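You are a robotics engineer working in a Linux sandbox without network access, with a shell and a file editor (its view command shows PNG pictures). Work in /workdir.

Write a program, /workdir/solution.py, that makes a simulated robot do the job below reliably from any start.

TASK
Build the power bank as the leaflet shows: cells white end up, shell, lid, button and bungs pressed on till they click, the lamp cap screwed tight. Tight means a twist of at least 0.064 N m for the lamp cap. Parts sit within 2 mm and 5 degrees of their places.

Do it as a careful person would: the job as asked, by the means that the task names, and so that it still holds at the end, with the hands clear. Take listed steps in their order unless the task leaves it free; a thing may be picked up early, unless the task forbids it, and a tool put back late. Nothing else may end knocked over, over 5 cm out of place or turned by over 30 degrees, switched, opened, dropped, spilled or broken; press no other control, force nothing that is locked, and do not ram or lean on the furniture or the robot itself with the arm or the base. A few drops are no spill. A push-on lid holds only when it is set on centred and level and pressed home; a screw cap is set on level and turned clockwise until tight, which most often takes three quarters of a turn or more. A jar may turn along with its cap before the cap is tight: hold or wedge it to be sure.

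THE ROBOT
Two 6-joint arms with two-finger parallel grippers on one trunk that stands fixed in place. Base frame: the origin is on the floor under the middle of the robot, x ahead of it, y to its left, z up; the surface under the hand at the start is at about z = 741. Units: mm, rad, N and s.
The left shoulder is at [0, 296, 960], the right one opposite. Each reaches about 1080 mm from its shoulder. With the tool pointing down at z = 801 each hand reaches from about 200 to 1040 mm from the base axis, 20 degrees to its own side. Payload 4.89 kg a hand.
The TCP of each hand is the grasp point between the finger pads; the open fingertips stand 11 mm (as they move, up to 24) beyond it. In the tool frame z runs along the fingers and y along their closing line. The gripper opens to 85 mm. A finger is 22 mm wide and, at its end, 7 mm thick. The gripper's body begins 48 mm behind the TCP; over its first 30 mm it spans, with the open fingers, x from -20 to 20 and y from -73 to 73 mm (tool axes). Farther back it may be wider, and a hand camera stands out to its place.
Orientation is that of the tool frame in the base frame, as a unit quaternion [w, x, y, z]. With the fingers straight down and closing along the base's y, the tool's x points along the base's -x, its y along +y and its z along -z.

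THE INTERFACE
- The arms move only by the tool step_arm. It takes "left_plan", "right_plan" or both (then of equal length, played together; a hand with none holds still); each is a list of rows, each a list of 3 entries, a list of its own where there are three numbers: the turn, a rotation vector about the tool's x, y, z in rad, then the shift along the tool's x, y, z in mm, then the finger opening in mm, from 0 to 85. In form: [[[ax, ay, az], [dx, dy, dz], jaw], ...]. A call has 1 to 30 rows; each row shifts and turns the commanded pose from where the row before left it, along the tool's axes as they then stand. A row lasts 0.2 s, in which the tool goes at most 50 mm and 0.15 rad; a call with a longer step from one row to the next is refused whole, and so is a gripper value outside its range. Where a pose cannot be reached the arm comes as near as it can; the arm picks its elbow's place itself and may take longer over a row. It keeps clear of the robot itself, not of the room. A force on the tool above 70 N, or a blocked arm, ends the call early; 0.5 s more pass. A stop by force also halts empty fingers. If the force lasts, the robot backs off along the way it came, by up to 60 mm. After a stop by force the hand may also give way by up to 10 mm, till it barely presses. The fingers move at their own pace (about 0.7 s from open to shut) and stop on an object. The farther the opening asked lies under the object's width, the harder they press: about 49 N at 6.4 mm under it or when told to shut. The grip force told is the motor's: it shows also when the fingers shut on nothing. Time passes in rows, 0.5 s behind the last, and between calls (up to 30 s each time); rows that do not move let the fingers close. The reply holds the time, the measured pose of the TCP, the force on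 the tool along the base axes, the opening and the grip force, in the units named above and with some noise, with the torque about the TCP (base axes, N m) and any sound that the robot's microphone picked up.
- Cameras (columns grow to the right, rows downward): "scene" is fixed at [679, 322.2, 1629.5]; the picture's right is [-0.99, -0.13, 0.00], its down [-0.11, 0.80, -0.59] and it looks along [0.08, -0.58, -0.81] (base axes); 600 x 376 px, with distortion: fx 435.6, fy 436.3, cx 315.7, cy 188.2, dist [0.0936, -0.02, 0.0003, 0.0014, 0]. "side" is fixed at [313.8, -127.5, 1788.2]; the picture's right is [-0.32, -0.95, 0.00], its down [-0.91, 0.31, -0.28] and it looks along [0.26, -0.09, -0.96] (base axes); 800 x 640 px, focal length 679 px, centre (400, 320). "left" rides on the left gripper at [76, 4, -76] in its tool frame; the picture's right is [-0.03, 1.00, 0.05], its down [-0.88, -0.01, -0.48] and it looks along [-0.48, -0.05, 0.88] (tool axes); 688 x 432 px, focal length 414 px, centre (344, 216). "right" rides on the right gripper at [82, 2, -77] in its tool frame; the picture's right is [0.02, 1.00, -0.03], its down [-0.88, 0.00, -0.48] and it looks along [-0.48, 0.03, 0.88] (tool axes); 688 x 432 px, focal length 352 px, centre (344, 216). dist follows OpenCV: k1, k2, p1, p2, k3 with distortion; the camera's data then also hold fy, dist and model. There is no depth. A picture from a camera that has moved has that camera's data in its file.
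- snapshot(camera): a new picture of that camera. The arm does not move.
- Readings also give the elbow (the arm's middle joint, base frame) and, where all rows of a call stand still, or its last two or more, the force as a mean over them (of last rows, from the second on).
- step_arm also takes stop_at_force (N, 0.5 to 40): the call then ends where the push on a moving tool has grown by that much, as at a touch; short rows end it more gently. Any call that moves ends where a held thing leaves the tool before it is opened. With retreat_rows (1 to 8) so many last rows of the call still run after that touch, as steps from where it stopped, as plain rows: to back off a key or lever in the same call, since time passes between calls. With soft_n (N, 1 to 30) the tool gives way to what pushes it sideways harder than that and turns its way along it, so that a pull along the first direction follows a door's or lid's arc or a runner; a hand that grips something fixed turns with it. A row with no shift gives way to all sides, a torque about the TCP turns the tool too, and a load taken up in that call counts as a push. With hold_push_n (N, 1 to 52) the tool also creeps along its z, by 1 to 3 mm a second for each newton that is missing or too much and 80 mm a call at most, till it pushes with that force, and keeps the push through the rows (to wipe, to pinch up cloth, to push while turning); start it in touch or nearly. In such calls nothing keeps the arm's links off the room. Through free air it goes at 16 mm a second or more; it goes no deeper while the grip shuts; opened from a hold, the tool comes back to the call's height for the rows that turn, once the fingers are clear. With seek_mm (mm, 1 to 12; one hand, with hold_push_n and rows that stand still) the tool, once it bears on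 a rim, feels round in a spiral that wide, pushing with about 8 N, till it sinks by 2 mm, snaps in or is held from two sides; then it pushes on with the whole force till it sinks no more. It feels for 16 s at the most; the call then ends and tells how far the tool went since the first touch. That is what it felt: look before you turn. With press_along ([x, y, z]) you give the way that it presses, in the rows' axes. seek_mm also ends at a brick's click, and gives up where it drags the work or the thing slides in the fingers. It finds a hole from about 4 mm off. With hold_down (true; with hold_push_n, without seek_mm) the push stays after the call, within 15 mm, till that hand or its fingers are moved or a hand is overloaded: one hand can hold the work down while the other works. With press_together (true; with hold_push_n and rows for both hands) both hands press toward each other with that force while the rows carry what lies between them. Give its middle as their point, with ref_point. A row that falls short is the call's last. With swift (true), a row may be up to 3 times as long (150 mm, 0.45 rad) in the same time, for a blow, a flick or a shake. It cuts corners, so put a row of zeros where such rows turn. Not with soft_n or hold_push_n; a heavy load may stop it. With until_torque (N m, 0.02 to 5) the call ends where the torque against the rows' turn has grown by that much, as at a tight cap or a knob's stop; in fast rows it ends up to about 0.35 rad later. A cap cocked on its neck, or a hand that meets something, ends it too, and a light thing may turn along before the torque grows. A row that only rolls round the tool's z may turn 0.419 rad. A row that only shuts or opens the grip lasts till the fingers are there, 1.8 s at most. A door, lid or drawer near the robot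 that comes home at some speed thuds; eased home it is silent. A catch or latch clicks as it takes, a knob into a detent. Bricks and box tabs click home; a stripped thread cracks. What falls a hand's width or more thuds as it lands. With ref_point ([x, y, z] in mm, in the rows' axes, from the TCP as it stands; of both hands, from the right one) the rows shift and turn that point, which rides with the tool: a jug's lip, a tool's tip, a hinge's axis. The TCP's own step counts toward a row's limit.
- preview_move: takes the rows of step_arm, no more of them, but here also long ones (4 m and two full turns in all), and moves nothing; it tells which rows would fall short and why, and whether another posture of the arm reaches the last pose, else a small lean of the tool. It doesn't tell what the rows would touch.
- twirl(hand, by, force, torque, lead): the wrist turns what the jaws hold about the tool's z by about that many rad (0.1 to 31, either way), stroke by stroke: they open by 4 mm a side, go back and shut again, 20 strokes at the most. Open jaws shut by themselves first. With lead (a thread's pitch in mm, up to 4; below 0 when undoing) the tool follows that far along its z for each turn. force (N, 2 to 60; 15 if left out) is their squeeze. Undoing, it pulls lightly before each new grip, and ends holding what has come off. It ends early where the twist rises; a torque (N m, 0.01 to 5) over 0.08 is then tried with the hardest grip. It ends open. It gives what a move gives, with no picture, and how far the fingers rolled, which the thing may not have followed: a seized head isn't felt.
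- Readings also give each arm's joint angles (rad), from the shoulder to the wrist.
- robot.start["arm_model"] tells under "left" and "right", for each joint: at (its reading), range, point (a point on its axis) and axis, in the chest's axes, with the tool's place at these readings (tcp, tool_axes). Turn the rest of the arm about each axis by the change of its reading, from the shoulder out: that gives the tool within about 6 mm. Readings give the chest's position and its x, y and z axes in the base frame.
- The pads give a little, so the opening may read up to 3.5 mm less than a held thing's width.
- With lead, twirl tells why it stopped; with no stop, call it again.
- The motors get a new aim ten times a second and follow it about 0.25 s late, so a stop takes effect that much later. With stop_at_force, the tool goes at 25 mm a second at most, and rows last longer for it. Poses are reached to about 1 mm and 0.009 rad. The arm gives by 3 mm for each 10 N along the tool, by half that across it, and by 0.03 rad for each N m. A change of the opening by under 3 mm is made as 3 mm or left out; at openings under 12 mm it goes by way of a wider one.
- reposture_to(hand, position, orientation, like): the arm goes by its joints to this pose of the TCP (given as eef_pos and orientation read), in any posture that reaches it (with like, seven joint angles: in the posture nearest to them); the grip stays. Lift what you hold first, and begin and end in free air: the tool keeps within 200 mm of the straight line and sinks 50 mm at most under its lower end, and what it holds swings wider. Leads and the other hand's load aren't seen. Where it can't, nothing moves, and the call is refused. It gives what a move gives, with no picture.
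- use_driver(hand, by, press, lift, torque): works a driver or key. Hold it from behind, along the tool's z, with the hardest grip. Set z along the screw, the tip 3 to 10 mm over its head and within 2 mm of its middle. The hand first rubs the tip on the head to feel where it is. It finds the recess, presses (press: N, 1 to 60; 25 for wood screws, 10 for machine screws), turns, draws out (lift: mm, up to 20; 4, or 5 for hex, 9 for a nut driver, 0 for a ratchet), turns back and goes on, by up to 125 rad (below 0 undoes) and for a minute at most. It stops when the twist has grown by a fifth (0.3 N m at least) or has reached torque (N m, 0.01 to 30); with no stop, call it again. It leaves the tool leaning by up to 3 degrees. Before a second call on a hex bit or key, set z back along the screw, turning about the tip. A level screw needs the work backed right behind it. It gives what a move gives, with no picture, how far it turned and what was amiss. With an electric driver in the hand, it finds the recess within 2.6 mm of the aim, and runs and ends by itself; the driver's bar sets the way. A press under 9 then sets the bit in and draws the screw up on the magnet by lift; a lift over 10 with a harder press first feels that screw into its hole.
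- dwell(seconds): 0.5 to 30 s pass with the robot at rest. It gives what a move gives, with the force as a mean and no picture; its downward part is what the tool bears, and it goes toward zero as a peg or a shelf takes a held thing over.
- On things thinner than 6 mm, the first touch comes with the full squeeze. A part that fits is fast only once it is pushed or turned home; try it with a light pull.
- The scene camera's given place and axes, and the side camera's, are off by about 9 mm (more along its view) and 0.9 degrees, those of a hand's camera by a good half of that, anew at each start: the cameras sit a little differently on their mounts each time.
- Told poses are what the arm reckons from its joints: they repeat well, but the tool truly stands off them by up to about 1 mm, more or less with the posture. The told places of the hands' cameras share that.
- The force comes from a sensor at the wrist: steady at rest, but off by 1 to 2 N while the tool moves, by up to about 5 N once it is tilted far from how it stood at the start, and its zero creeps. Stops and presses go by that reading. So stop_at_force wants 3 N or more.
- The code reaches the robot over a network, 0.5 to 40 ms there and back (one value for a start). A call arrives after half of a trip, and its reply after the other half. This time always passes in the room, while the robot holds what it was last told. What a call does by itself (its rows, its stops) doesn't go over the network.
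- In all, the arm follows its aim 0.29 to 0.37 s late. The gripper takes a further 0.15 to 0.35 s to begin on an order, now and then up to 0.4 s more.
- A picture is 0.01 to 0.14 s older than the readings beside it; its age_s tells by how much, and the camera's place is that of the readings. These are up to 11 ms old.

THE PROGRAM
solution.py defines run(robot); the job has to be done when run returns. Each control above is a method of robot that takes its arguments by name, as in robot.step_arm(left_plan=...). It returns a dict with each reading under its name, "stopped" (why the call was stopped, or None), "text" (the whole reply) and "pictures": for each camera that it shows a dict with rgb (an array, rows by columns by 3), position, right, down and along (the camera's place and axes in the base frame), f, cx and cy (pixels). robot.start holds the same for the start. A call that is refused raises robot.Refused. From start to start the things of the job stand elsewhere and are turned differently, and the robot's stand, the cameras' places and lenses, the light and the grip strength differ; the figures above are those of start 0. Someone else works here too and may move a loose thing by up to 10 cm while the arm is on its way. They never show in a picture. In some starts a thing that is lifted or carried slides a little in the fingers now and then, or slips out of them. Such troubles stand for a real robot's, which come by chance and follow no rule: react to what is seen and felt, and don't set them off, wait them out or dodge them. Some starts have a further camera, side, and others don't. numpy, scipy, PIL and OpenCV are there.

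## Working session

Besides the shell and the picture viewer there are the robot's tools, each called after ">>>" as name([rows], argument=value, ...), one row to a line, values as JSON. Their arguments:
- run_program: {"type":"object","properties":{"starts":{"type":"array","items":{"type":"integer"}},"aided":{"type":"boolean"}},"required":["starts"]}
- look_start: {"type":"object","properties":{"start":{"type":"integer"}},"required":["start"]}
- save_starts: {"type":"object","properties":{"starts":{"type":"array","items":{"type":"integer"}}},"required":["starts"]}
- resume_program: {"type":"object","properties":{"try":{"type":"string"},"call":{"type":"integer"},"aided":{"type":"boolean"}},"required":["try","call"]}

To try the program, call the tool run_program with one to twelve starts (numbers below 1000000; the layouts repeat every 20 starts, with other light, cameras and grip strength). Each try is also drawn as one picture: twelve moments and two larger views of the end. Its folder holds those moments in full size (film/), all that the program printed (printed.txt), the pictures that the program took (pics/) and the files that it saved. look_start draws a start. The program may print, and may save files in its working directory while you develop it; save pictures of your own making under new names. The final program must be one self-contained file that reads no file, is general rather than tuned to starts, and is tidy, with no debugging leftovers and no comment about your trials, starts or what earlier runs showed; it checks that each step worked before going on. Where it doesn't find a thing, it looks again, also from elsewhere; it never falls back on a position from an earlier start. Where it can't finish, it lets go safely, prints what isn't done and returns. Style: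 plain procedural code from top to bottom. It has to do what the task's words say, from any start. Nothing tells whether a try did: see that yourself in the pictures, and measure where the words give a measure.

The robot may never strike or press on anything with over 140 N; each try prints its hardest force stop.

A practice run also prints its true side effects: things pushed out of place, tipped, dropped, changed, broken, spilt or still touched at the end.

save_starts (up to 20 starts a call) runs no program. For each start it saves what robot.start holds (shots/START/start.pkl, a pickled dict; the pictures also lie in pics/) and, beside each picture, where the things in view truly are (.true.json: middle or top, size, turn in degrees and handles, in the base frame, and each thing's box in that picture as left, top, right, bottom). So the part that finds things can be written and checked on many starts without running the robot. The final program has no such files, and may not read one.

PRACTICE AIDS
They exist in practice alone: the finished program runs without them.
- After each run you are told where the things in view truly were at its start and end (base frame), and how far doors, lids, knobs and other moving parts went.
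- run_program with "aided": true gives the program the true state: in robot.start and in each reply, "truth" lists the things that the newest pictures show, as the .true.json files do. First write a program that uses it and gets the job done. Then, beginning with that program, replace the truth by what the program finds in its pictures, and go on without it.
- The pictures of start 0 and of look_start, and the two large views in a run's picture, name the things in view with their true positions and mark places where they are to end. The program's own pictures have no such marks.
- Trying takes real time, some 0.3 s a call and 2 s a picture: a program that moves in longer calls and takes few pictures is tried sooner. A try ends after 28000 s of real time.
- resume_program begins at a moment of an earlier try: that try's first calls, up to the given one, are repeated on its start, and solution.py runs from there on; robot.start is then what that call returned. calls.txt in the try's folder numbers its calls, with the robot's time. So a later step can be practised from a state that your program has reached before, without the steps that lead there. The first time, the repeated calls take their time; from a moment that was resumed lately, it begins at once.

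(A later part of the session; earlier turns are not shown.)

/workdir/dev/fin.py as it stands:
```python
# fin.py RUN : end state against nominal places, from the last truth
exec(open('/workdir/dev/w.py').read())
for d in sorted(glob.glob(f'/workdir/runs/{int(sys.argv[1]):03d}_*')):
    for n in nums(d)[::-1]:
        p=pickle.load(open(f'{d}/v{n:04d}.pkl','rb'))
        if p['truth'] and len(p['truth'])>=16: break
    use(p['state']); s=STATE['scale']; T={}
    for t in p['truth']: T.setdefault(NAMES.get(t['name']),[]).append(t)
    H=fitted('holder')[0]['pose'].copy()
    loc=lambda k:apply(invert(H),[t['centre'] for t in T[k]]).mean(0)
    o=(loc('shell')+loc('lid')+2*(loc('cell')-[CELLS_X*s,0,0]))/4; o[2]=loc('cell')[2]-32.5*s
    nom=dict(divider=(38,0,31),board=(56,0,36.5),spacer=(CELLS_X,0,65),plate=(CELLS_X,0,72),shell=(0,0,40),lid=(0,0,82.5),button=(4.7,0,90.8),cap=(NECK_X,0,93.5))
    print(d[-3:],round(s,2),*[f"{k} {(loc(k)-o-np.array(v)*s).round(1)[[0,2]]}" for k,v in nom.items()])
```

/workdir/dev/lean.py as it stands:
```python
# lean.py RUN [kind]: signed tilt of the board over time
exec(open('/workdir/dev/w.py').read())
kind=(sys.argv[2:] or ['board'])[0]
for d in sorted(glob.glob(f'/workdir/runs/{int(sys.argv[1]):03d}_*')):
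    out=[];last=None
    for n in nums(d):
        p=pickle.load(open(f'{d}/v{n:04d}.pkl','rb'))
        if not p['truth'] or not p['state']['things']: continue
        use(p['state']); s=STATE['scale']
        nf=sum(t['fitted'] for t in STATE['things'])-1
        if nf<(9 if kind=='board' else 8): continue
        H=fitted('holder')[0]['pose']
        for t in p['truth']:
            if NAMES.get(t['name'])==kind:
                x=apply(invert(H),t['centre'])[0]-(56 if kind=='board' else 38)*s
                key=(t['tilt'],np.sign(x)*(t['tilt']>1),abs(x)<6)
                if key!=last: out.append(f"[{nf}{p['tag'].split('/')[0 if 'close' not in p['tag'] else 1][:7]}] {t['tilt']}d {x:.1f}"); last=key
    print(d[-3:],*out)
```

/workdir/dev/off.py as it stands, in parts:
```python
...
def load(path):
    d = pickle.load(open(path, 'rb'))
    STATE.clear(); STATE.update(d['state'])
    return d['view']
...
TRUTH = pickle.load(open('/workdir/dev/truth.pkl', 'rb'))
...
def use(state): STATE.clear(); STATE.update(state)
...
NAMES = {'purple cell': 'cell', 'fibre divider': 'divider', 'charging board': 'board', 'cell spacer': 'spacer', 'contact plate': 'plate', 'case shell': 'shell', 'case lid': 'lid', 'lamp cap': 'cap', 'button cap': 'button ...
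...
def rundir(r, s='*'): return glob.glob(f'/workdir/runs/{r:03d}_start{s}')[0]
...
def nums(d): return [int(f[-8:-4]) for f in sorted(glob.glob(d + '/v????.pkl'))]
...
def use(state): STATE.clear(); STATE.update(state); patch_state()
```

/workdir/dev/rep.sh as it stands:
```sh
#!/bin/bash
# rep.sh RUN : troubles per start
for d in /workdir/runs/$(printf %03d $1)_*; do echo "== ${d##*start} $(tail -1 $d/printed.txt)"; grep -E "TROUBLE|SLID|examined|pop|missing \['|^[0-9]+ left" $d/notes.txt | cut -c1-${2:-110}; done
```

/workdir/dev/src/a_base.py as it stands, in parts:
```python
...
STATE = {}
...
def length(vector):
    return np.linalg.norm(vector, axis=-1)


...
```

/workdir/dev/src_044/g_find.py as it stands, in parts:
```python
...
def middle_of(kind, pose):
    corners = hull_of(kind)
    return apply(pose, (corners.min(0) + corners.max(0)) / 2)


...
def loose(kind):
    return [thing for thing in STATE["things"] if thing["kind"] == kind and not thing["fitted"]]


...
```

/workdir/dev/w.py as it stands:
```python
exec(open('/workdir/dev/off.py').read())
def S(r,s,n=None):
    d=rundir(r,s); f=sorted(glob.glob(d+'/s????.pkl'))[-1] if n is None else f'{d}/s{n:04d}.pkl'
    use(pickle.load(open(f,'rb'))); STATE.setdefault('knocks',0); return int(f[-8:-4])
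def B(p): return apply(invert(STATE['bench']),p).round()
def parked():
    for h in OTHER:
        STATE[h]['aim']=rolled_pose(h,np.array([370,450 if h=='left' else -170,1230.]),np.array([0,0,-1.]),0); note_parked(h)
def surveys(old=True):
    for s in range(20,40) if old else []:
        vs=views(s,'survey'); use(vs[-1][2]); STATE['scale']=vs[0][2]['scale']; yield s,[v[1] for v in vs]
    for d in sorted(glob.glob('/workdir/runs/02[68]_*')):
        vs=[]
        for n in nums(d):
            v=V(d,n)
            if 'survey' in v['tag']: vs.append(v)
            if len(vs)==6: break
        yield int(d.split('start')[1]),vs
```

>>> run_program(starts=[162,164,165,166,167,169,170,171], aided=true)

```text
start 162: the program ran to its end; ended at 1477 s after 804 calls; force stops 0; side effects: none; picture: runs/047_start162/film.png
truly, at the start (base frame, mm): purple cell middle [574.0, 101.0, 772.0], turned 142.0 degrees; purple cell middle [677.0, 184.0, 776.0], turned 118.0 degrees; purple cell middle [648.0, 135.0, 776.0], turned -17.0 degrees; purple cell middle [687.0, 146.0, 776.0], turned -154.0 degrees; purple cell middle [658.0, 98.0, 776.0], turned -134.0 degrees; purple cell middle [697.0, 108.0, 776.0], turned 89.0 degrees; purple cell middle [619.0, -91.0, 772.0], turned 101.0 degrees; purple cell middle [675.0, -190.0, 772.0], turned -136.0 degrees; fibre divider middle [787.0, 94.0, 774.0], turned -88.0 degrees; charging board middle [788.0, 51.0, 779.0], turned -88.0 degrees; cell spacer middle [576.0, -326.0, 748.0], turned -63.0 degrees; contact plate middle [868.0, -96.0, 754.0], turned -93.0 degrees; case shell middle [949.0, -378.0, 767.0], turned -8.0 degrees; case lid middle [530.0, -3.0, 748.0], turned -12.0 degrees; lamp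 cap middle [579.0, -108.0, 747.0], turned -122.0 degrees; button cap middle [680.0, -470.0, 745.0], turned 65.0 degrees
truly, at the end (base frame, mm): purple cell middle [744.0, -45.0, 783.0], turned 123.0 degrees; purple cell middle [748.0, -68.0, 783.0], turned 43.0 degrees; purple cell middle [727.0, -97.0, 783.0], turned 21.0 degrees; purple cell middle [730.0, -121.0, 783.0], turned -115.0 degrees; purple cell middle [752.0, -93.0, 783.0], turned 156.0 degrees; purple cell middle [756.0, -117.0, 783.0], turned 21.0 degrees; purple cell middle [719.0, -49.0, 783.0], turned 111.0 degrees; purple cell middle [723.0, -73.0, 783.0], turned -52.0 degrees; fibre divider middle [746.0, -135.0, 782.0], turned -81.0 degrees; charging board middle [750.0, -156.0, 787.0], turned -81.0 degrees; cell spacer middle [737.0, -83.0, 815.0], turned 99.0 degrees; contact plate middle [738.0, -83.0, 822.0], turned -81.0 degrees; case shell middle [740.0, -100.0, 791.0], turned -80.0 degrees; case lid middle [740.0, -100.0, 832.0], turned -80.0 degrees; lamp cap middle [733.0, -59.0, 843.0], turned 65.0 degrees; button cap middle [741.0, -105.0, 841.0], turned 119.0 degrees
the power bank is built

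start 164: the program ran to its end; ended at 1364 s after 733 calls; force stops 0; side effects: none; picture: runs/047_start164/film.png
truly, at the start (base frame, mm): purple cell middle [702.0, 195.0, 765.0], turned 48.0 degrees; purple cell middle [816.0, 47.0, 765.0], turned 61.0 degrees; purple cell middle [553.0, 37.0, 769.0], turned 29.0 degrees; purple cell middle [748.0, 104.0, 765.0], turned -115.0 degrees; purple cell middle [543.0, -3.0, 769.0], turned 179.0 degrees; purple cell middle [584.0, -13.0, 769.0], turned -139.0 degrees; purple cell middle [585.0, -202.0, 765.0], turned 175.0 degrees; purple cell middle [748.0, -178.0, 765.0], turned -99.0 degrees; fibre divider middle [710.0, 27.0, 768.0], turned -90.0 degrees; charging board middle [710.0, -18.0, 773.0], turned -90.0 degrees; cell spacer middle [540.0, -275.0, 740.0], turned -4.0 degrees; contact plate middle [820.0, -119.0, 747.0], turned 80.0 degrees; case shell middle [800.0, -462.0, 773.0], turned -97.0 degrees; case lid middle [860.0, 145.0, 740.0], turned 17.0 degrees; lamp cap middle [632.0, -356.0, 740.0], turned -64.0 degrees; button cap middle [578.0, -551.0, 737.0], turned -121.0 degrees
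truly, at the end (base frame, mm): purple cell middle [671.0, -171.0, 777.0], turned 105.0 degrees; purple cell middle [696.0, -199.0, 777.0], turned -16.0 degrees; purple cell middle [673.0, -120.0, 777.0], turned 12.0 degrees; purple cell middle [672.0, -145.0, 777.0], turned -57.0 degrees; purple cell middle [700.0, -121.0, 777.0], turned 146.0 degrees; purple cell middle [699.0, -148.0, 777.0], turned 144.0 degrees; purple cell middle [698.0, -173.0, 777.0], turned 113.0 degrees; purple cell middle [670.0, -197.0, 777.0], turned -27.0 degrees; fibre divider middle [682.0, -214.0, 776.0], turned -93.0 degrees; charging board middle [682.0, -232.0, 781.0], turned -93.0 degrees; cell spacer middle [685.0, -159.0, 810.0], turned 87.0 degrees; contact plate middle [684.0, -159.0, 818.0], turned 88.0 degrees; case shell middle [684.0, -177.0, 785.0], turned 87.0 degrees; case lid middle [684.0, -177.0, 829.0], turned -93.0 degrees; lamp cap middle [686.0, -134.0, 840.0], turned -29.0 degrees; button cap middle [684.0, -182.0, 837.0], turned -13.0 degrees
the button is no longer between the fingers
the power bank is built

start 165: the program ran to its end; ended at 1373 s after 749 calls; force stops 0; side effects: none; picture: runs/047_start165/film.png
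truly, at the start (base frame, mm): purple cell middle [714.0, 306.0, 762.0], turned -166.0 degrees; purple cell middle [688.0, 238.0, 765.0], turned -35.0 degrees; purple cell middle [557.0, 201.0, 762.0], turned -11.0 degrees; purple cell middle [684.0, 201.0, 765.0], turned 165.0 degrees; purple cell middle [642.0, 167.0, 765.0], turned 19.0 degrees; purple cell middle [681.0, 164.0, 765.0], turned 92.0 degrees; purple cell middle [638.0, 130.0, 765.0], turned -78.0 degrees; purple cell middle [616.0, 25.0, 762.0], turned 175.0 degrees; fibre divider middle [821.0, 196.0, 764.0], turned -109.0 degrees; charging board middle [808.0, 158.0, 769.0], turned -109.0 degrees; cell spacer middle [887.0, 381.0, 739.0], turned -166.0 degrees; contact plate middle [905.0, -2.0, 746.0], turned -92.0 degrees; case shell middle [938.0, -204.0, 757.0], turned 136.0 degrees; case lid middle [836.0, -290.0, 739.0], turned -84.0 degrees; lamp cap middle [702.0, -201.0, 738.0], turned -85.0 degrees; button cap middle [1014.0, -312.0, 736.0], turned -40.0 degrees
truly, at the end (base frame, mm): purple cell middle [774.0, -25.0, 773.0], turned 103.0 degrees; purple cell middle [751.0, -32.0, 773.0], turned 24.0 degrees; purple cell middle [758.0, 42.0, 773.0], turned -42.0 degrees; purple cell middle [739.0, 14.0, 773.0], turned -137.0 degrees; purple cell middle [745.0, -9.0, 773.0], turned 78.0 degrees; purple cell middle [763.0, 19.0, 773.0], turned 31.0 degrees; purple cell middle [768.0, -3.0, 773.0], turned -140.0 degrees; purple cell middle [734.0, 36.0, 773.0], turned 173.0 degrees; fibre divider middle [766.0, -45.0, 771.0], turned 104.0 degrees; charging board middle [769.0, -59.0, 776.0], turned 104.0 degrees; cell spacer middle [754.0, 5.0, 803.0], turned -76.0 degrees;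 contact plate middle [754.0, 5.0, 810.0], turned 104.0 degrees; case shell middle [758.0, -10.0, 780.0], turned 104.0 degrees; case lid middle [758.0, -10.0, 820.0], turned -76.0 degrees; lamp cap middle [748.0, 28.0, 830.0], turned -35.0 degrees; button cap middle [759.0, -15.0, 828.0], turned -154.0 degrees
the power bank is built

start 166: the program ran to its end; ended at 1207 s after 708 calls; force stops 0; side effects: none; picture: runs/047_start166/film.png
truly, at the start (base frame, mm): purple cell middle [751.0, -100.0, 776.0], turned -141.0 degrees; purple cell middle [653.0, -47.0, 780.0], turned -66.0 degrees; purple cell middle [605.0, -75.0, 780.0], turned -50.0 degrees; purple cell middle [644.0, -85.0, 780.0], turned 102.0 degrees; purple cell middle [595.0, -112.0, 780.0], turned -2.0 degrees; purple cell middle [635.0, -122.0, 780.0], turned 59.0 degrees; purple cell middle [586.0, -150.0, 780.0], turned 61.0 degrees; purple cell middle [823.0, -224.0, 776.0], turned -80.0 degrees; fibre divider middle [804.0, -123.0, 779.0], turned -113.0 degrees; charging board middle [787.0, -162.0, 784.0], turned -113.0 degrees; cell spacer middle [770.0, 10.0, 753.0], turned 86.0 degrees; contact plate middle [856.0, -317.0, 759.0], turned -120.0 degrees; case shell middle [800.0, -548.0, 771.0], turned 143.0 degrees; case lid middle [541.0, -302.0, 753.0], turned 6.0 degrees; lamp cap middle [578.0, -395.0, 752.0], turned -77.0 degrees; button cap middle [660.0, -422.0, 750.0], turned -112.0 degrees
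truly, at the end (base frame, mm): purple cell middle [719.0, -266.0, 788.0], turned -152.0 degrees; purple cell middle [714.0, -289.0, 788.0], turned -17.0 degrees; purple cell middle [734.0, -318.0, 788.0], turned -122.0 degrees; purple cell middle [738.0, -295.0, 788.0], turned 31.0 degrees; purple cell middle [704.0, -337.0, 788.0], turned 46.0 degrees; purple cell middle [708.0, -313.0, 788.0], turned 123.0 degrees; purple cell middle [729.0, -342.0, 788.0], turned -10.0 degrees; purple cell middle [744.0, -271.0, 788.0], turned -91.0 degrees; fibre divider middle [712.0, -356.0, 786.0], turned -102.0 degrees; charging board middle [709.0, -371.0, 791.0], turned -102.0 degrees; cell spacer middle [723.0, -304.0, 819.0], turned 78.0 degrees; contact plate middle [723.0, -304.0, 826.0], turned -102.0 degrees; case shell middle [720.0, -321.0, 795.0], turned 78.0 degrees; case lid middle [720.0, -321.0, 836.0], turned -102.0 degrees; lamp cap middle [728.0, -281.0, 847.0], turned 21.0 degrees; button cap middle [719.0, -325.0, 844.0], turned -133.0 degrees
the power bank is built

start 167: the program ran to its end; ended at 1380 s after 790 calls; force stops 0; side effects: none; picture: runs/047_start167/film.png
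truly, at the start (base frame, mm): purple cell middle [646.0, -33.0, 769.0], turned -105.0 degrees; purple cell middle [632.0, -104.0, 773.0], turned 138.0 degrees; purple cell middle [587.0, -132.0, 773.0], turned -158.0 degrees; purple cell middle [624.0, -141.0, 773.0], turned 52.0 degrees; purple cell middle [579.0, -168.0, 773.0], turned -146.0 degrees; purple cell middle [617.0, -177.0, 773.0], turned 5.0 degrees; purple cell middle [571.0, -205.0, 773.0], turned 114.0 degrees; purple cell middle [519.0, -297.0, 769.0], turned 156.0 degrees; fibre divider middle [708.0, -198.0, 772.0], turned -100.0 degrees; charging board middle [701.0, -238.0, 777.0], turned -100.0 degrees; cell spacer middle [436.0, -190.0, 747.0], turned -80.0 degrees; contact plate middle [714.0, -420.0, 754.0], turned -99.0 degrees; case shell middle [610.0, -655.0, 776.0], turned -97.0 degrees; case lid middle [381.0, -343.0, 747.0], turned -153.0 degrees; lamp cap middle [613.0, -526.0, 746.0], turned -144.0 degrees; button cap middle [696.0, -421.0, 744.0], turned -121.0 degrees
truly, at the end (base frame, mm): purple cell middle [616.0, -333.0, 781.0], turned -129.0 degrees; purple cell middle [590.0, -352.0, 781.0], turned 27.0 degrees; purple cell middle [611.0, -379.0, 781.0], turned 137.0 degrees; purple cell middle [614.0, -356.0, 781.0], turned -15.0 degrees; purple cell middle [585.0, -399.0, 781.0], turned 101.0 degrees; purple cell middle [587.0, -375.0, 781.0], turned -107.0 degrees; purple cell middle [609.0, -401.0, 781.0], turned 48.0 degrees; purple cell middle [593.0, -330.0, 781.0], turned 150.0 degrees; fibre divider middle [595.0, -415.0, 779.0], turned 83.0 degrees; charging board middle [593.0, -431.0, 784.0], turned 83.0 degrees; cell spacer middle [601.0, -366.0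, 811.0], turned 83.0 degrees; contact plate middle [600.0, -366.0, 817.0], turned -97.0 degrees; case shell middle [599.0, -382.0, 787.0], turned -97.0 degrees; case lid middle [599.0, -382.0, 827.0], turned -97.0 degrees; lamp cap middle [603.0, -343.0, 837.0], turned -174.0 degrees; button cap middle [598.0, -386.0, 835.0], turned -60.0 degrees
the lid is no longer between the fingers
the button could not be reached, as the fingers met something
the button lies where no hand gets at it
the power bank is built

start 169: the program ran to its end; ended at 1200 s after 702 calls; force stops 0; side effects: none; picture: runs/047_start169/film.png
truly, at the start (base frame, mm): purple cell middle [526.0, 117.0, 779.0], turned -6.0 degrees; purple cell middle [672.0, -8.0, 779.0], turned -26.0 degrees; purple cell middle [521.0, 3.0, 783.0], turned 7.0 degrees; purple cell middle [559.0, 20.0, 783.0], turned 172.0 degrees; purple cell middle [537.0, -33.0, 783.0], turned 117.0 degrees; purple cell middle [575.0, -17.0, 783.0], turned -79.0 degrees; purple cell middle [496.0, -246.0, 779.0], turned 127.0 degrees; purple cell middle [562.0, -148.0, 779.0], turned -15.0 degrees; fibre divider middle [774.0, -43.0, 781.0], turned -71.0 degrees; charging board middle [789.0, -84.0, 787.0], turned -71.0 degrees; cell spacer middle [760.0, -344.0, 765.0], turned 92.0 degrees; contact plate middle [752.0, 61.0, 752.0], turned -114.0 degrees; case shell middle [757.0, -501.0, 786.0], turned -101.0 degrees; case lid middle [558.0, -408.0, 755.0], turned -39.0 degrees; lamp cap middle [845.0, -569.0, 754.0], turned 161.0 degrees; button cap middle [561.0, -255.0, 751.0], turned 115.0 degrees
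truly, at the end (base frame, mm): purple cell middle [648.0, -208.0, 791.0], turned -100.0 degrees; purple cell middle [623.0, -206.0, 791.0], turned 29.0 degrees; purple cell middle [646.0, -234.0, 791.0], turned -64.0 degrees; purple cell middle [618.0, -256.0, 791.0], turned -162.0 degrees; purple cell middle [620.0, -232.0, 791.0], turned 142.0 degrees; purple cell middle [644.0, -259.0, 791.0], turned -158.0 degrees; purple cell middle [650.0, -184.0, 791.0], turned 123.0 degrees; purple cell middle [624.0, -182.0, 791.0], turned -20.0 degrees; fibre divider middle [629.0, -275.0, 789.0], turned 86.0 degrees; charging board middle [629.0, -291.0, 795.0], turned 85.0 degrees; cell spacer middle [634.0, -220.0, 823.0], turned -95.0 degrees; contact plate middle [634.0, -220.0, 830.0], turned -95.0 degrees; case shell middle [633.0, -238.0, 798.0], turned 85.0 degrees; case lid middle [633.0, -238.0, 841.0], turned -94.0 degrees; lamp cap middle [636.0, -196.0, 852.0], turned 101.0 degrees; button cap middle [632.0, -242.0, 849.0], turned 126.0 degrees
the cell slipped out of the fingers
the power bank is built

start 170: the program ran to its end; ended at 1234 s after 677 calls; force stops 0; side effects: none; picture: runs/047_start170/film.png
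truly, at the start (base frame, mm): purple cell middle [549.0, -40.0, 772.0], turned 24.0 degrees; purple cell middle [742.0, 62.0, 777.0], turned 165.0 degrees; purple cell middle [684.0, 49.0, 777.0], turned -58.0 degrees; purple cell middle [721.0, 27.0, 777.0], turned -160.0 degrees; purple cell middle [663.0, 14.0, 777.0], turned 18.0 degrees; purple cell middle [700.0, -8.0, 777.0], turned 76.0 degrees; purple cell middle [642.0, -21.0, 777.0], turned 175.0 degrees; purple cell middle [844.0, -361.0, 772.0], turned 64.0 degrees; fibre divider middle [794.0, -50.0, 775.0], turned -98.0 degrees; charging board middle [788.0, -94.0, 781.0], turned -98.0 degrees; cell spacer middle [851.0, -212.0, 758.0], turned 86.0 degrees; contact plate middle [905.0, 94.0, 744.0], turned 163.0 degrees; case shell middle [856.0, -528.0, 767.0], turned 105.0 degrees; case lid middle [724.0, -408.0, 748.0], turned 0.0 degrees; lamp cap middle [713.0, -599.0, 747.0], turned -56.0 degrees; button cap middle [713.0, -532.0, 744.0], turned -135.0 degrees
truly, at the end (base frame, mm): purple cell middle [734.0, -197.0, 785.0], turned -57.0 degrees; purple cell middle [736.0, -172.0, 785.0], turned 130.0 degrees; purple cell middle [710.0, -169.0, 785.0], turned -78.0 degrees; purple cell middle [732.0, -223.0, 785.0], turned 120.0 degrees; purple cell middle [708.0, -195.0, 785.0], turned 72.0 degrees; purple cell middle [730.0, -248.0, 785.0], turned 0.0 degrees; purple cell middle [703.0, -245.0, 785.0], turned -130.0 degrees; purple cell middle [705.0, -219.0, 785.0], turned 148.0 degrees; fibre divider middle [714.0, -263.0, 783.0], turned -95.0 degrees; charging board middle [713.0, -283.0, 789.0], turned -95.0 degrees; cell spacer middle [720.0, -208.0, 818.0], turned 85.0 degrees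; contact plate middle [720.0, -209.0, 825.0], turned 85.0 degrees; case shell middle [718.0, -226.0, 792.0], turned -95.0 degrees; case lid middle [718.0, -226.0, 836.0], turned -95.0 degrees; lamp cap middle [722.0, -183.0, 847.0], turned -158.0 degrees; button cap middle [718.0, -231.0, 845.0], turned -32.0 degrees
the power bank is built

start 171: the program ran to its end; ended at 1756 s after 955 calls; force stops 0; side effects: none; picture: runs/047_start171/film.png
truly, at the start (base frame, mm): purple cell middle [558.0, 91.0, 782.0], turned -24.0 degrees; purple cell middle [769.0, 255.0, 786.0], turned -85.0 degrees; purple cell middle [729.0, 211.0, 786.0], turned -33.0 degrees; purple cell middle [772.0, 214.0, 786.0], turned 40.0 degrees; purple cell middle [732.0, 169.0, 786.0], turned 165.0 degrees; purple cell middle [776.0, 172.0, 786.0], turned 143.0 degrees; purple cell middle [675.0, -192.0, 782.0], turned -59.0 degrees; purple cell middle [768.0, -220.0, 782.0], turned 53.0 degrees; fibre divider middle [875.0, 164.0, 784.0], turned -114.0 degrees; charging board middle [856.0, 123.0, 790.0], turned -114.0 degrees; cell spacer middle [621.0, -20.0, 756.0], turned -99.0 degrees; contact plate middle [927.0, -118.0, 763.0], turned -78.0 degrees; case shell middle [1081.0, -331.0, 776.0], turned 28.0 degrees; case lid middle [899.0, -358.0, 757.0], turned -73.0 degrees; lamp cap middle [672.0, -346.0, 756.0], turned -62.0 degrees; button cap middle [737.0, -80.0, 753.0], turned 123.0 degrees
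truly, at the end (base frame, mm): purple cell middle [789.0, -5.0, 794.0], turned -31.0 degrees; purple cell middle [825.0, -80.0, 794.0], turned -163.0 degrees; purple cell middle [822.0, -54.0, 794.0], turned -100.0 degrees; purple cell middle [799.0, -83.0, 794.0], turned 107.0 degrees; purple cell middle [819.0, -28.0, 794.0], turned 142.0 degrees; purple cell middle [795.0, -57.0, 794.0], turned -150.0 degrees; purple cell middle [792.0, -31.0, 794.0], turned 23.0 degrees; purple cell middle [816.0, -2.0, 794.0], turned 61.0 degrees; fibre divider middle [814.0, -101.0, 793.0], turned 97.0 degrees; charging board middle [817.0, -116.0, 798.0], turned 97.0 degrees; cell spacer middle [807.0, -43.0, 828.0], turned -83.0 degrees; contact plate middle [808.0, -43.0, 836.0], turned -83.0 degrees; case shell middle [809.0, -60.0, 802.0], turned -83.0 degrees; case lid middle [809.0, -60.0, 847.0], turned -83.0 degrees; lamp cap middle [804.0, -17.0, 858.0], turned -19.0 degrees; button cap middle [810.0, -65.0, 856.0], turned 136.0 degrees
no free way for the right hand
no free way for the right hand
no free way for the right hand
the shell slipped out of the fingers
the button is not where it was seen
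the power bank is built
```

```bash
cd /workdir/dev; ./rep.sh 47; python3 lean.py 47 | sed 's/\[9take_ai\][^[]*//; s/\[9look_in\][^[]*//g; s/inspect/i/g'; python3 fin.py 47; grep -h "SEEN bung" ../runs/047_*/notes.txt
```

```text
== 162 the power bank is built
41 left [ 0.1 -0.3  0.   0.   0.  -0.2] 0.35
117 in hand 0.54 0.54 [0.  0.2 2.6 0. ] SLID
173 in hand 0.55 0.57 [ 0.   0.4  3.2 -0. ] SLID
484 in hand 0.45 0.43 [-0.  -1.  -3.3  0. ] SLID
548 in hand 0.59 0.6 [ 0.  -1.5 -3.  -0. ] SLID
== 164 the power bank is built
41 left [-0.3 -0.7 -0.2  0.   0.   0.1] -0.15
432 in hand 0.53 0.59 [-0.  -0.  -0.4 -0. ] SLID
576 TROUBLE Trouble('the button is no longer between the fingers') None None
591 examined button 0.98 1.0 [ -69.2 -139.    -0.4] 0.46
591 examined button 0.49 1.0 [ -69.1 -139.    -0.3] 0.22
== 165 the power bank is built
41 left [ 0.2 -0.2  0.3  0.   0.  -0.1] 0.22
469 in hand 0.86 0.87 [ 0.   0.8 -1.4  0. ] SLID
516 in hand 0.7 0.78 [ 0.   0.8 12.  -0. ] SLID
== 166 the power bank is built
41 left [ 0.5 -0.4  0.6  0.   0.  -0.2] 0.3
== 167 the power bank is built
28 missing ['button'] True 0.92 738.83
40 missing ['button'] True 0.92 738.83
53 left [0.  0.2 0.4 0.  0.  0.3] -0.22
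485 TROUBLE Trouble('the lid is no longer between the fingers') None None
501 examined lid 0.94 0.91 [ -92.6 -246.7    0.3] 0.16
501 examined lid 0.45 0.91 [ -92.6 -246.7    0.3] 0.17
550 TROUBLE Trouble('the button could not be reached, as the fingers met something') None None
561 examined button 0.58 0.6 [-593.3  230.    61.3] 93.46
561 examined button 0.27 0.23 [-591.1  226.7   18.2] 52.44
564 TROUBLE Trouble('the button lies where no hand gets at it') None None
577 examined button 0.58 0.31 [-588.7  221.1   27.4] 55.85
577 examined button 0.26 0.23 [-588.9  220.    27.3] 57.07
581 examined button 0.59 0.3 [-587.7  219.5   29.3] 56.46
581 examined button 0.22 0.3 [-593.2  234.2   54.1] 74.3
602 examined button 0.95 0.98 [ 25.9 101.7   0.6] 2.7
602 examined button 0.47 0.99 [ 26.1 101.8   0.6] 0.21
712 press 28 [-1.7, 1.3, 26.7] [ 0.1 -0.1 -1. ] ['snap', 'pop']
713 press 3 [1.4, -1.1, 3.1] [0.  0.5 0.3] ['snap', 'pop', 'snap']
== 169 the power bank is built
41 left [ 0.7  0.8  0.3  0.   0.  -0.1] -0.21
172 TROUBLE Trouble('the cell slipped out of the fingers') stopped in row 4 (right hand): the held thing left 
187 examined cell 0.63 0.78 [-231.2 -130.     3.8] 0.05
187 examined cell 0.46 0.77 [-231.2 -130.     3.8] 0.06
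== 170 the power bank is built
41 left [-0.8  0.3  0.4  0.   0.   0.1] -0.27
422 in hand 0.95 0.95 [ 0.   0.2 -2.   0. ] SLID
451 in hand 0.98 0.84 [-0.4  0.1  4.5 -0. ] SLID
== 171 the power bank is built
41 left [ 1.  -1.1 -1.8  0.   0.  -0.2] -0.26
185 in hand 0.51 0.59 [0.  0.  7.4 0. ] SLID
434 in hand 0.71 0.69 [-0.   0.2  2.1 -0. ] SLID
462 TROUBLE Trouble('no free way for the right hand') None None
493 TROUBLE Trouble('no free way for the right hand') None None
516 TROUBLE Trouble('no free way for the right hand') None None
612 TROUBLE Trouble('the shell slipped out of the fingers') stopped in row 9 (right hand): the held thing left
626 examined shell 0.9 0.74 [ -47.  -128.6   25.2] 71.97
626 examined shell 0.35 0.0 [-12.9 -48.   10. ] 90.0
666 examined shell 0.93 0.83 [ -81.6 -198.6   -2.1] 0.51
666 examined shell 0.47 0.84 [ -81.5 -198.6   -2.1] 0.52
774 TROUBLE Trouble('the button is not where it was seen') None None
789 examined button 0.94 0.82 [105.7 -69.1  -1. ] 0.55
789 examined button 0.49 0.82 [105.8 -69.1  -1. ] 1.24
162 [9i] 4d -1.1 [9i] 1d 0.9 [12look_in] 4d 2.7
164 [9i] 4d 1.1 [9i] 1d -1.9 [13i] 2d -1.9 [15i] 4d -1.9
165 [9i] 1d -0.2 [15i] 4d -1.4
166 [9i] 4d 1.9 [9i] 1d -1.0 [12i] 2d -1.0 [15i] 4d -2.2
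167 [9i] 4d 1.9 [9i] 1d -0.3 [15i] 4d -1.1
169 [9i] 1d 0.4 [15i] 4d -0.5
170 [9i] 4d -2.8 [9i] 1d 0.3 [15i] 0d -0.7
171 [15i] 4d 3.6 [16i] 4d -1.4
162 0.98 divider [-1.3  0.5] board [2.5 0.1] spacer [-0.2  0.3] plate [-0.   0.5] shell [0.2 0.7] lid [0.2 0.2] button [0.8 1.1] cap [-0.2  0.5]
164 1.02 divider [-1.8  0.5] board [-2.2 -0.1] spacer [-0.3 -0.3] plate [-0.3  0.6] shell [0.1 0.3] lid [0.1 0.8] button [0.2 0.3] cap [0.2 0.6]
165 0.93 divider [ 0.3 -0.6] board [-2.2 -0.7] spacer [ 0.4 -0.3] plate [0.4 0.2] shell [-0.2  0. ] lid [-0.2  0.4] button [0.5 0.6] cap [-0.1  0.1]
166 0.96 divider [-0.1 -0.6] board [-2.1 -0.8] spacer [-0.2 -0.2] plate [-0.2  0.1] shell [ 0.5 -0.2] lid [ 0.5 -0. ] button [ 0.1 -0. ] cap [0.2 0.4]
167 0.92 divider [-1.6 -0.6] board [-2.2 -0.7] spacer [ 0.1 -0. ] plate [ 0.2 -0.5] shell [ 0.3 -0.9] lid [ 0.3 -0.2] button [0.  0.1] cap [ 0.1 -0.4]
169 1.0 divider [-0.4 -0.5] board [-2.4  0. ] spacer [-0.5 -0.4] plate [-0.5 -0.4] shell [ 0.3 -0.5] lid [0.3 0.1] button [-0.3 -0.2] cap [0.4 0.1]
170 1.02 divider [-1.6 -0.5] board [ 0.  -0.1] spacer [-0.5 -0.2] plate [ 0.5 -0.3] shell [-0.  -0.7] lid [-0. -0.] button [0.2 0.5] cap [-0.1 -0.3]
171 1.04 divider [1.4 0.6] board [-2.1 -0.2] spacer [0.7 0.1] plate [0.8 0.8] shell [-0.2  0.2] lid [-0.2  0.8] button [-0.   1.1] cap [0.6 0.3]
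753 SEEN bung 1.0 [-0.1 -0.4  1.3  0.   0.  -0.1]
803 SEEN bung 1.0 [ 0.1 -0.5  1.  -0.   0.  -0.2]
697 SEEN bung 1.0 [ 0.  -0.1  0.1 -0.  -0.   0.8]
731 SEEN bung 1.0 [ 0.   0.2 -0.7 -0.  -0.   0.5]
712 SEEN bung 0.98 [ 0.2 -0.6  0.7  0.   0.  -0.6]
747 SEEN bung 0.91 [-0.1 -0.3  0.7  0.   0.   0.1]
638 SEEN bung 1.0 [ 0.3 -0.4  0.7 -0.   0.  -0.1]
706 SEEN bung 0.98 [ 0.2  0.2  0.1 -0.   0.  -0.6]
719 SEEN bung 0.98 [-0.2 -0.   0.9  0.   0.   0.1]
789 SEEN bung 1.0 [-0.3 -0.1  1.1 -0.  -0.   0.4]
630 SEEN bung 0.87 [ 0.2 -0.1 -0.4  0.   0.  -0.3]
700 SEEN bung 0.88 [ 0.2  0.4 -0.5  0.   0.  -0.2]
642 SEEN bung 0.87 [-0.   0.1 -0.6 -0.  -0.  -0.7]
676 SEEN bung 1.0 [ 0.1 -0.  -0.1 -0.  -0.  -0.5]
888 SEEN bung 0.98 [-0.2 -0.5  0.1 -0.  -0.   0.4]
953 SEEN bung 0.97 [-0.2 -0.3  0.1 -0.  -0.   0.3]
```

```bash
cd /workdir/dev; awk '$1>=525 && $1<=610' ../runs/047_start167/notes.txt | cut -c1-130; awk '$1>=440 && $1<=680' ../runs/047_start171/notes.txt | grep -v -E "sighting|press" | cut -c1-130; cat show.py; sed -n 20,70p off.py
```

```text
529 down 0 0 1.05 None
530 press 14 [0.5, 2.0, 12.1] [-0.1 -0.2 -0.2] []
531 press 22 [-0.3, 0.3, 21.0] [ 0.2  0.1 -0.5] []
532 press 28 [-1.3, 1.0, 26.0] [ 0.   0.3 -0.5] ['snap']
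533 press 3 [0.2, 0.8, 3.5] [-0.1  0.1  0.1] ['snap']
533 in -0.13
539 SEEN lid 0.95 [-0.2 -0.   0.1  0.   0.   0. ]
543 button right 0 0 cost 1.21 share 0.43 [0.  1.3 0.1 0.  0.  0. ] z 0.05
550 TROUBLE Trouble('the button could not be reached, as the fingers met something') None None
557 sighting button 0.55 [-593.15  225.76   21.  ]
561 ends -0.18 0.0 shares 0.56 0.55
561 examined button 0.58 0.6 [-593.3  230.    61.3] 93.46
561 ends 0.0 0.0 shares 0.17 0.17
561 examined button 0.27 0.23 [-591.1  226.7   18.2] 52.44
564 free 96 [-0. -0. -0. -0.]
564 TROUBLE Trouble('the button lies where no hand gets at it') None None
570 sighting button 0.53 [-591.46  221.     29.  ]
577 ends 0.0 0.0 shares 0.28 0.28
577 examined button 0.58 0.31 [-588.7  221.1   27.4] 55.85
577 ends 0.0 0.0 shares 0.26 0.26
577 examined button 0.26 0.23 [-588.9  220.    27.3] 57.07
577 sighting button 0.43 [-591.29  239.28   56.  ]
581 ends 0.0 0.0 shares 0.32 0.32
581 examined button 0.59 0.3 [-587.7  219.5   29.3] 56.46
581 ends 0.0 0.0 shares 0.3 0.3
581 examined button 0.22 0.3 [-593.2  234.2   54.1] 74.3
594 sighting button 0.95 [ 26.1  101.99   4.52]
602 ends 0.0 -0.13 shares 0.97 0.97
602 examined button 0.95 0.98 [ 25.9 101.7   0.6] 2.7
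602 ends 0.0 -0.13 shares 0.99 0.99
602 examined button 0.47 0.99 [ 26.1 101.8   0.6] 0.21
606 button right 0 0 cost 1.49 share 1.0 [0.3 0.1 0.8 0.  0.  0. ] z 0.77
443 SEEN plate 0.98 [ 0.1 -0.4 -0.5  0.   0.  -0.2]
445 free 96 [0.   0.   0.06 0.08]
449 shell right -0.7 0 cost 7.1 share 0.76 [ 1.2  0.2  0.1 -0.  -0.2 -0. ] z 27.28
460 last look 0.93
461 grip -0.09 [0.8, 0.5, 1.2]
462 TROUBLE Trouble('no free way for the right hand') None None
465 in hand 1.0 1.0 [-0.  -0.  -0.6 -0. ] 
469 down 0 0 -0.02 None
475 free 96 [-0.    0.    0.06  0.09]
480 shell right -0.7 0 cost 13.11 share 0.99 [ 0.3  0.8 -0.2  0.  -0.6  0. ] z 28.11
491 last look 0.97
492 grip -0.09 [0.6, 0.8, 1.6]
493 TROUBLE Trouble('no free way for the right hand') None None
496 in hand 1.0 1.0 [-0.  0.  0.  0.] 
499 down 0 0 0.49 None
504 free 96 [0.   0.   0.06 0.08]
508 shell right -0.7 0 cost 19.1 share 0.98 [ 0.1 -0.1 -0.2  0.  -0.4  0. ] z 28.06
514 last look 0.98
515 grip -0.09 [0.9, 0.3, 1.7]
516 TROUBLE Trouble('no free way for the right hand') None None
519 in hand 1.0 1.0 [-0.   0.  -0.8  0. ] 
523 down 0 0 0.02 None
528 free 96 [0.   0.   0.06 0.08]
532 shell right -0.7 0 cost 24.75 share 0.98 [-0.2  0.1  0.9 -0.  -0.5  0. ] z 28.18
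543 last look 0.93
544 grip -0.09 [0.8, 0.8, 2.0]
549 in hand 1.0 1.0 [-0.  -0.1 -0.1 -0. ] 
556 down 0 0 0.03 None
561 free 96 [0.   0.03 0.09 0.11]
566 shell left -0.7 0 cost 9.27 share 0.86 [ 0.2 -2.9 -1.2  0.  -0.4 -0. ] z 25.76
577 last look 0.76
578 grip -0.09 [1.6, 0.3, 0.4]
581 in hand 1.0 1.0 [ 0.2 -0.3 -0.9 -0. ] 
590 down 0 0 -2.83 None
598 shell right 0 0 cost 19.39 share 0.82 [ 1.2  3.9 -0.3 -0.   0.   0.1] z -0.32
609 last look 0.7
610 grip 0.18 [-0.3, 0.0, 0.1]
612 TROUBLE Trouble('the shell slipped out of the fingers') stopped in row 9 (right hand): the held thing left the tool; the comma
626 examined shell 0.9 0.74 [ -47.  -128.6   25.2] 71.97
626 examined shell 0.35 0.0 [-12.9 -48.   10. ] 90.0
628 free 96 [0.   0.   0.   0.01]
630 shell right -0.7 0 cost 24.28 share 0.86 [ 0.4 -1.1  0.2 -0.2 -0.2 -0.8] z 26.3
641 grip -0.09 [0.3, 0.4, 0.5]
644 in hand 1.0 1.0 [-0.5  0.4  0.9 -0. ] 
648 down 0 0 0.54 None
666 examined shell 0.93 0.83 [ -81.6 -198.6   -2.1] 0.51
666 examined shell 0.47 0.84 [ -81.5 -198.6   -2.1] 0.52
668 free 48 [0.02 0.06 0.08 0.14]
673 shell left 0 0 cost 3.46 share 0.88 [ 2.3 -0.5 -2.8  0.   0.  -0.2] z -2.83
# show.py run start cols scale n1 n2 ...
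exec(open('/workdir/dev/off.py').read())
d=rundir(int(sys.argv[1]),sys.argv[2]); ns=[int(a) for a in sys.argv[5:]]
ims=[label(bgr(V(d,n)),n) for n in ns]; sheet(ims,int(sys.argv[3]),sc=float(sys.argv[4]))
        d = pickle.load(open(f, 'rb'))
        t = d['state'].get('tag') or 'calib'
        if tag is None or t == tag:
            out.append((t, d['view'], d['state']))
    return out
def use(state): STATE.clear(); STATE.update(state)
def views(s, tag=None):
    out = []; white = {}
    for f in sorted(glob.glob(folder(s) + '/v*.pkl')):
        d = pickle.load(open(f, 'rb'))
        t = d['state'].get('tag') or 'calib'
        h = d['view']['hand']
        if h not in white or tag is None or t == tag or (not isinstance(tag, str) and t in tag):
            use(d['state'])
            if h in white: STATE[h]['white'] = white[h]
            v = prepared(d['view']); white[h] = STATE[h]['white']
            if tag is None or t == tag or (not isinstance(tag, str) and t in tag):
                out.append((t, v, d['state']))
    return out
def bgr(view): return np.ascontiguousarray(np.clip(view['rgb'][..., ::-1], 0, 255).astype(np.uint8))
NAMES = {'purple cell': 'cell', 'fibre divider': 'divider', 'charging board': 'board', 'cell spacer': 'spacer', 'contact plate': 'plate', 'case shell': 'shell', 'case lid': 'lid', 'lamp cap': 'cap', 'button cap': 'button'}
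def tpose(t):
    c = t['centre']; return upright([c[0], c[1], t['foot_top_z'][0]], np.radians(t['yaw']))
def draw(im, view, loops, pose, col=(0, 0, 255), k=1, o=(0, 0)):
    for pts, n, l in outline_samples(view, eye(view), pose, STATE['scale'], loops):
        for p in (project(view, apply(pose, pts * STATE['scale'])) - o + .5) * k - .5:
            cv2.circle(im, (int(p[0] * 8), int(p[1] * 8)), 8, col, -1, cv2.LINE_AA, 3)
def crop(view, loops, pose, r, n=340):
    c = apply(pose, np.vstack([l['points'] for l in loops]).mean(0) * STATE['scale']); x, y = project(view, c); k = n / 2 / r
    M = np.array([[k, 0, -(x - r - .5) * k - .5], [0, k, -(y - r - .5) * k - .5]])
    im = cv2.warpAffine(bgr(view), M, (n, n), flags=cv2.INTER_CUBIC); draw(im, view, loops, pose, k=k, o=(x - r, y - r)); return im
def rundir(r, s='*'): return glob.glob(f'/workdir/runs/{r:03d}_start{s}')[0]
def V(d, n):
    d = pickle.load(open(f'{d}/v{n:04d}.pkl', 'rb')); use(d['state']); v = d['view']
    v['rgb'] = cv2.imdecode(v.pop('png'), 1); v = prepared(v); v['tag'] = d['tag']; v['truth'] = d['truth']; v['n'] = n
    return v
def nums(d): return [int(f[-8:-4]) for f in sorted(glob.glob(d + '/v????.pkl'))]
def six(pose): return np.r_[pose[:3, 3], np.degrees(rotation_vector(pose))].round(1)
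def note(*a): print(" ", *[round(float(x), 2) if isinstance(x, (float, np.floating)) else x for x in a])
def label(im, t): cv2.putText(im, str(t), (4, 14), 0, .5, (0, 255, 255)); return im
def noted(n,v): return v
def mark(*a): pass
def patch_state():
    for k, v in dict(knocks=0, snags=[], astray={}, surveys=1).items(): STATE.setdefault(k, v)
    STATE["right"].setdefault("reckoning", np.eye(4))
    if STATE["left"].get("calibrated"): STATE["left"].setdefault("reckoning", np.eye(4))
    for h in OTHER: STATE[h].setdefault("shy", 0); STATE[h].setdefault("trail", [])
    for t in STATE.get("things",[]): t.setdefault("askew", False); t.setdefault("fetched", False)
def use(state): STATE.clear(); STATE.update(state); patch_state()
```

```bash
cd /workdir/dev; python3 - <<'EOF'
exec(open('/workdir/dev/w.py').read())
d=rundir(47,167); print([n for n in nums(d) if n<45 or 540<n<605])
# range of start positions in bench coordinates
R={}
for d in sorted(glob.glob('/workdir/runs/04[47]_*')):
    s=int(d.split('start')[1]); f=sorted(glob.glob(d+'/s????.pkl'))[0]; use(pickle.load(open(f,'rb')))
    for t in TRUTH[s%20]: R.setdefault(NAMES[t['name']],[]).append(B(t['centre'])[:2])
    for t in loose('bung'): R.setdefault('bung',[]).append(B(t['pose'][:3,3])[:2])
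    ex=[(t['kind'],B(t['pose'][:3,3])[:2],round(t['share'],2)) for t in STATE['things'][1:] if t['kind']!='bung' and min(length((middle_of(t['kind'],t['pose'])-u['centre'])[:2]) for u in TRUTH[s%20] if NAMES[u['name']]==t['kind'])>8]
    print(s,'bungs',[round(t['share'],2) for t in loose('bung')],'false',ex, 'least share', min((round(t['share'],2),t['kind']) for t in STATE['things'][1:]))
for k,v in R.items(): print(k,np.min(v,0),np.max(v,0))
EOF
python3 show.py 47 167 3 0.66 541 543 553 559 596 598; awk '$1>=544 && $1<=550' ../runs/047_start167/log.txt | cut -c1-200
```

```text
[4, 6, 8, 10, 12, 14, 16, 18, 20, 22, 24, 26, 28, 30, 32, 34, 36, 38, 40, 43, 541, 543, 553, 555, 557, 559, 561, 564, 566, 568, 570, 572, 574, 577, 579, 581, 583, 585, 588, 590, 592, 594, 596, 598, 600, 602, 604]
117 bungs [np.float64(0.96), np.float64(0.89)] false [] least share (np.float64(0.65), 'divider')
123 bungs [np.float64(1.0), np.float64(0.92)] false [] least share (np.float64(0.77), 'divider')
128 bungs [np.float64(1.0), np.float64(0.98)] false [] least share (np.float64(0.71), 'divider')
132 bungs [np.float64(0.87), np.float64(0.74)] false [] least share (np.float64(0.6), 'cell')
133 bungs [np.float64(0.91), np.float64(0.78)] false [] least share (np.float64(0.76), 'cell')
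135 bungs [np.float64(0.91), np.float64(0.88)] false [] least share (np.float64(0.74), 'divider')
138 bungs [np.float64(0.98), np.float64(0.97)] false [] least share (np.float64(0.68), 'divider')
139 bungs [np.float64(0.86), np.float64(0.77)] false [] least share (np.float64(0.62), 'divider')
140 bungs [np.float64(0.88), np.float64(0.81)] false [] least share (np.float64(0.72), 'divider')
141 bungs [np.float64(0.94), np.float64(0.79)] false [('cap', array([-566.,  227.]), np.float64(0.79))] least share (np.float64(0.74), 'divider')
154 bungs [np.float64(0.79), np.float64(0.74)] false [] least share (np.float64(0.59), 'divider')
156 bungs [np.float64(1.0), np.float64(1.0)] false [] least share (np.float64(0.7), 'divider')
162 bungs [np.float64(0.91), np.float64(0.87)] false [] least share (np.float64(0.75), 'divider')
164 bungs [np.float64(0.95), np.float64(0.87)] false [] least share (np.float64(0.76), 'divider')
165 bungs [np.float64(0.95), np.float64(0.95)] false [] least share (np.float64(0.78), 'divider')
166 bungs [np.float64(0.85), np.float64(0.79)] false [] least share (np.float64(0.66), 'divider')
167 bungs [np.float64(1.0), np.float64(1.0)] false [] least share (np.float64(0.82), 'cell')
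169 bungs [np.float64(0.96), np.float64(0.82)] false [] least share (np.float64(0.68), 'divider')
170 bungs [np.float64(0.98), np.float64(0.94)] false [] least share (np.float64(0.61), 'divider')
171 bungs [np.float64(1.0), np.float64(1.0)] false [] least share (np.float64(0.7), 'divider')
cell [-373. -263.] [168. 138.]
divider [-216.   17.] [-129.  127.]
board [-175.   19.] [-89. 145.]
spacer [-349. -200.] [196. 219.]
plate [-339.  -90.] [ 74. 163.]
shell [129.  46.] [339. 246.]
lid [-329. -250.] [352. 163.]
cap [ -28. -175.] [371. 238.]
button [  11. -239.] [377. 177.]
bung [ -67. -264.] [388. 200.]
544 step_ r  885.2 [669.9, 133.1, 828.1] F [-0.2, 0.9, 0.2] M [-0.12, -0.03, 0.01] o 25.1 0.0 
545 step_ r {'stop_at_force': 8} 887.0 [669.8, 131.6, 798.4] F [-0.7, -0.1, 0.1] M [0.04, -0.11, 0.01] o 25.1 0.1 
546 step_ r  887.8 [670.9, 131.4, 797.1] F [-0.2, 0.8, -0.2] M [-0.11, -0.04, 0.01] o 25.1 0.0 
547 step_ r  888.6 [671.3, 131.4, 796.1] F [0.0, 0.3, 0.1] M [-0.03, -0.02, 0.01] o 25.1 0.0 
548 step_ r {'stop_at_force': 6} 890.2 [671.2, 131.9, 785.8] F [-0.3, 0.1, 2.4] M [-0.04, 0.05, 0.02] o 25.1 0.1 stopped in row 5 (right hand): the force on the tool changed by as much as was asked; t
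549 step_ r  891.0 [671.2, 131.8, 785.8] F [-0.2, 0.4, 1.6] M [-0.05, 0.0, 0.01] o 25.1 0.2 
550 step_ r  892.6 [671.5, 130.7, 826.3] F [-0.4, -0.1, -0.3] M [0.02, -0.08, -0.01] o 25.1 0.2 
```

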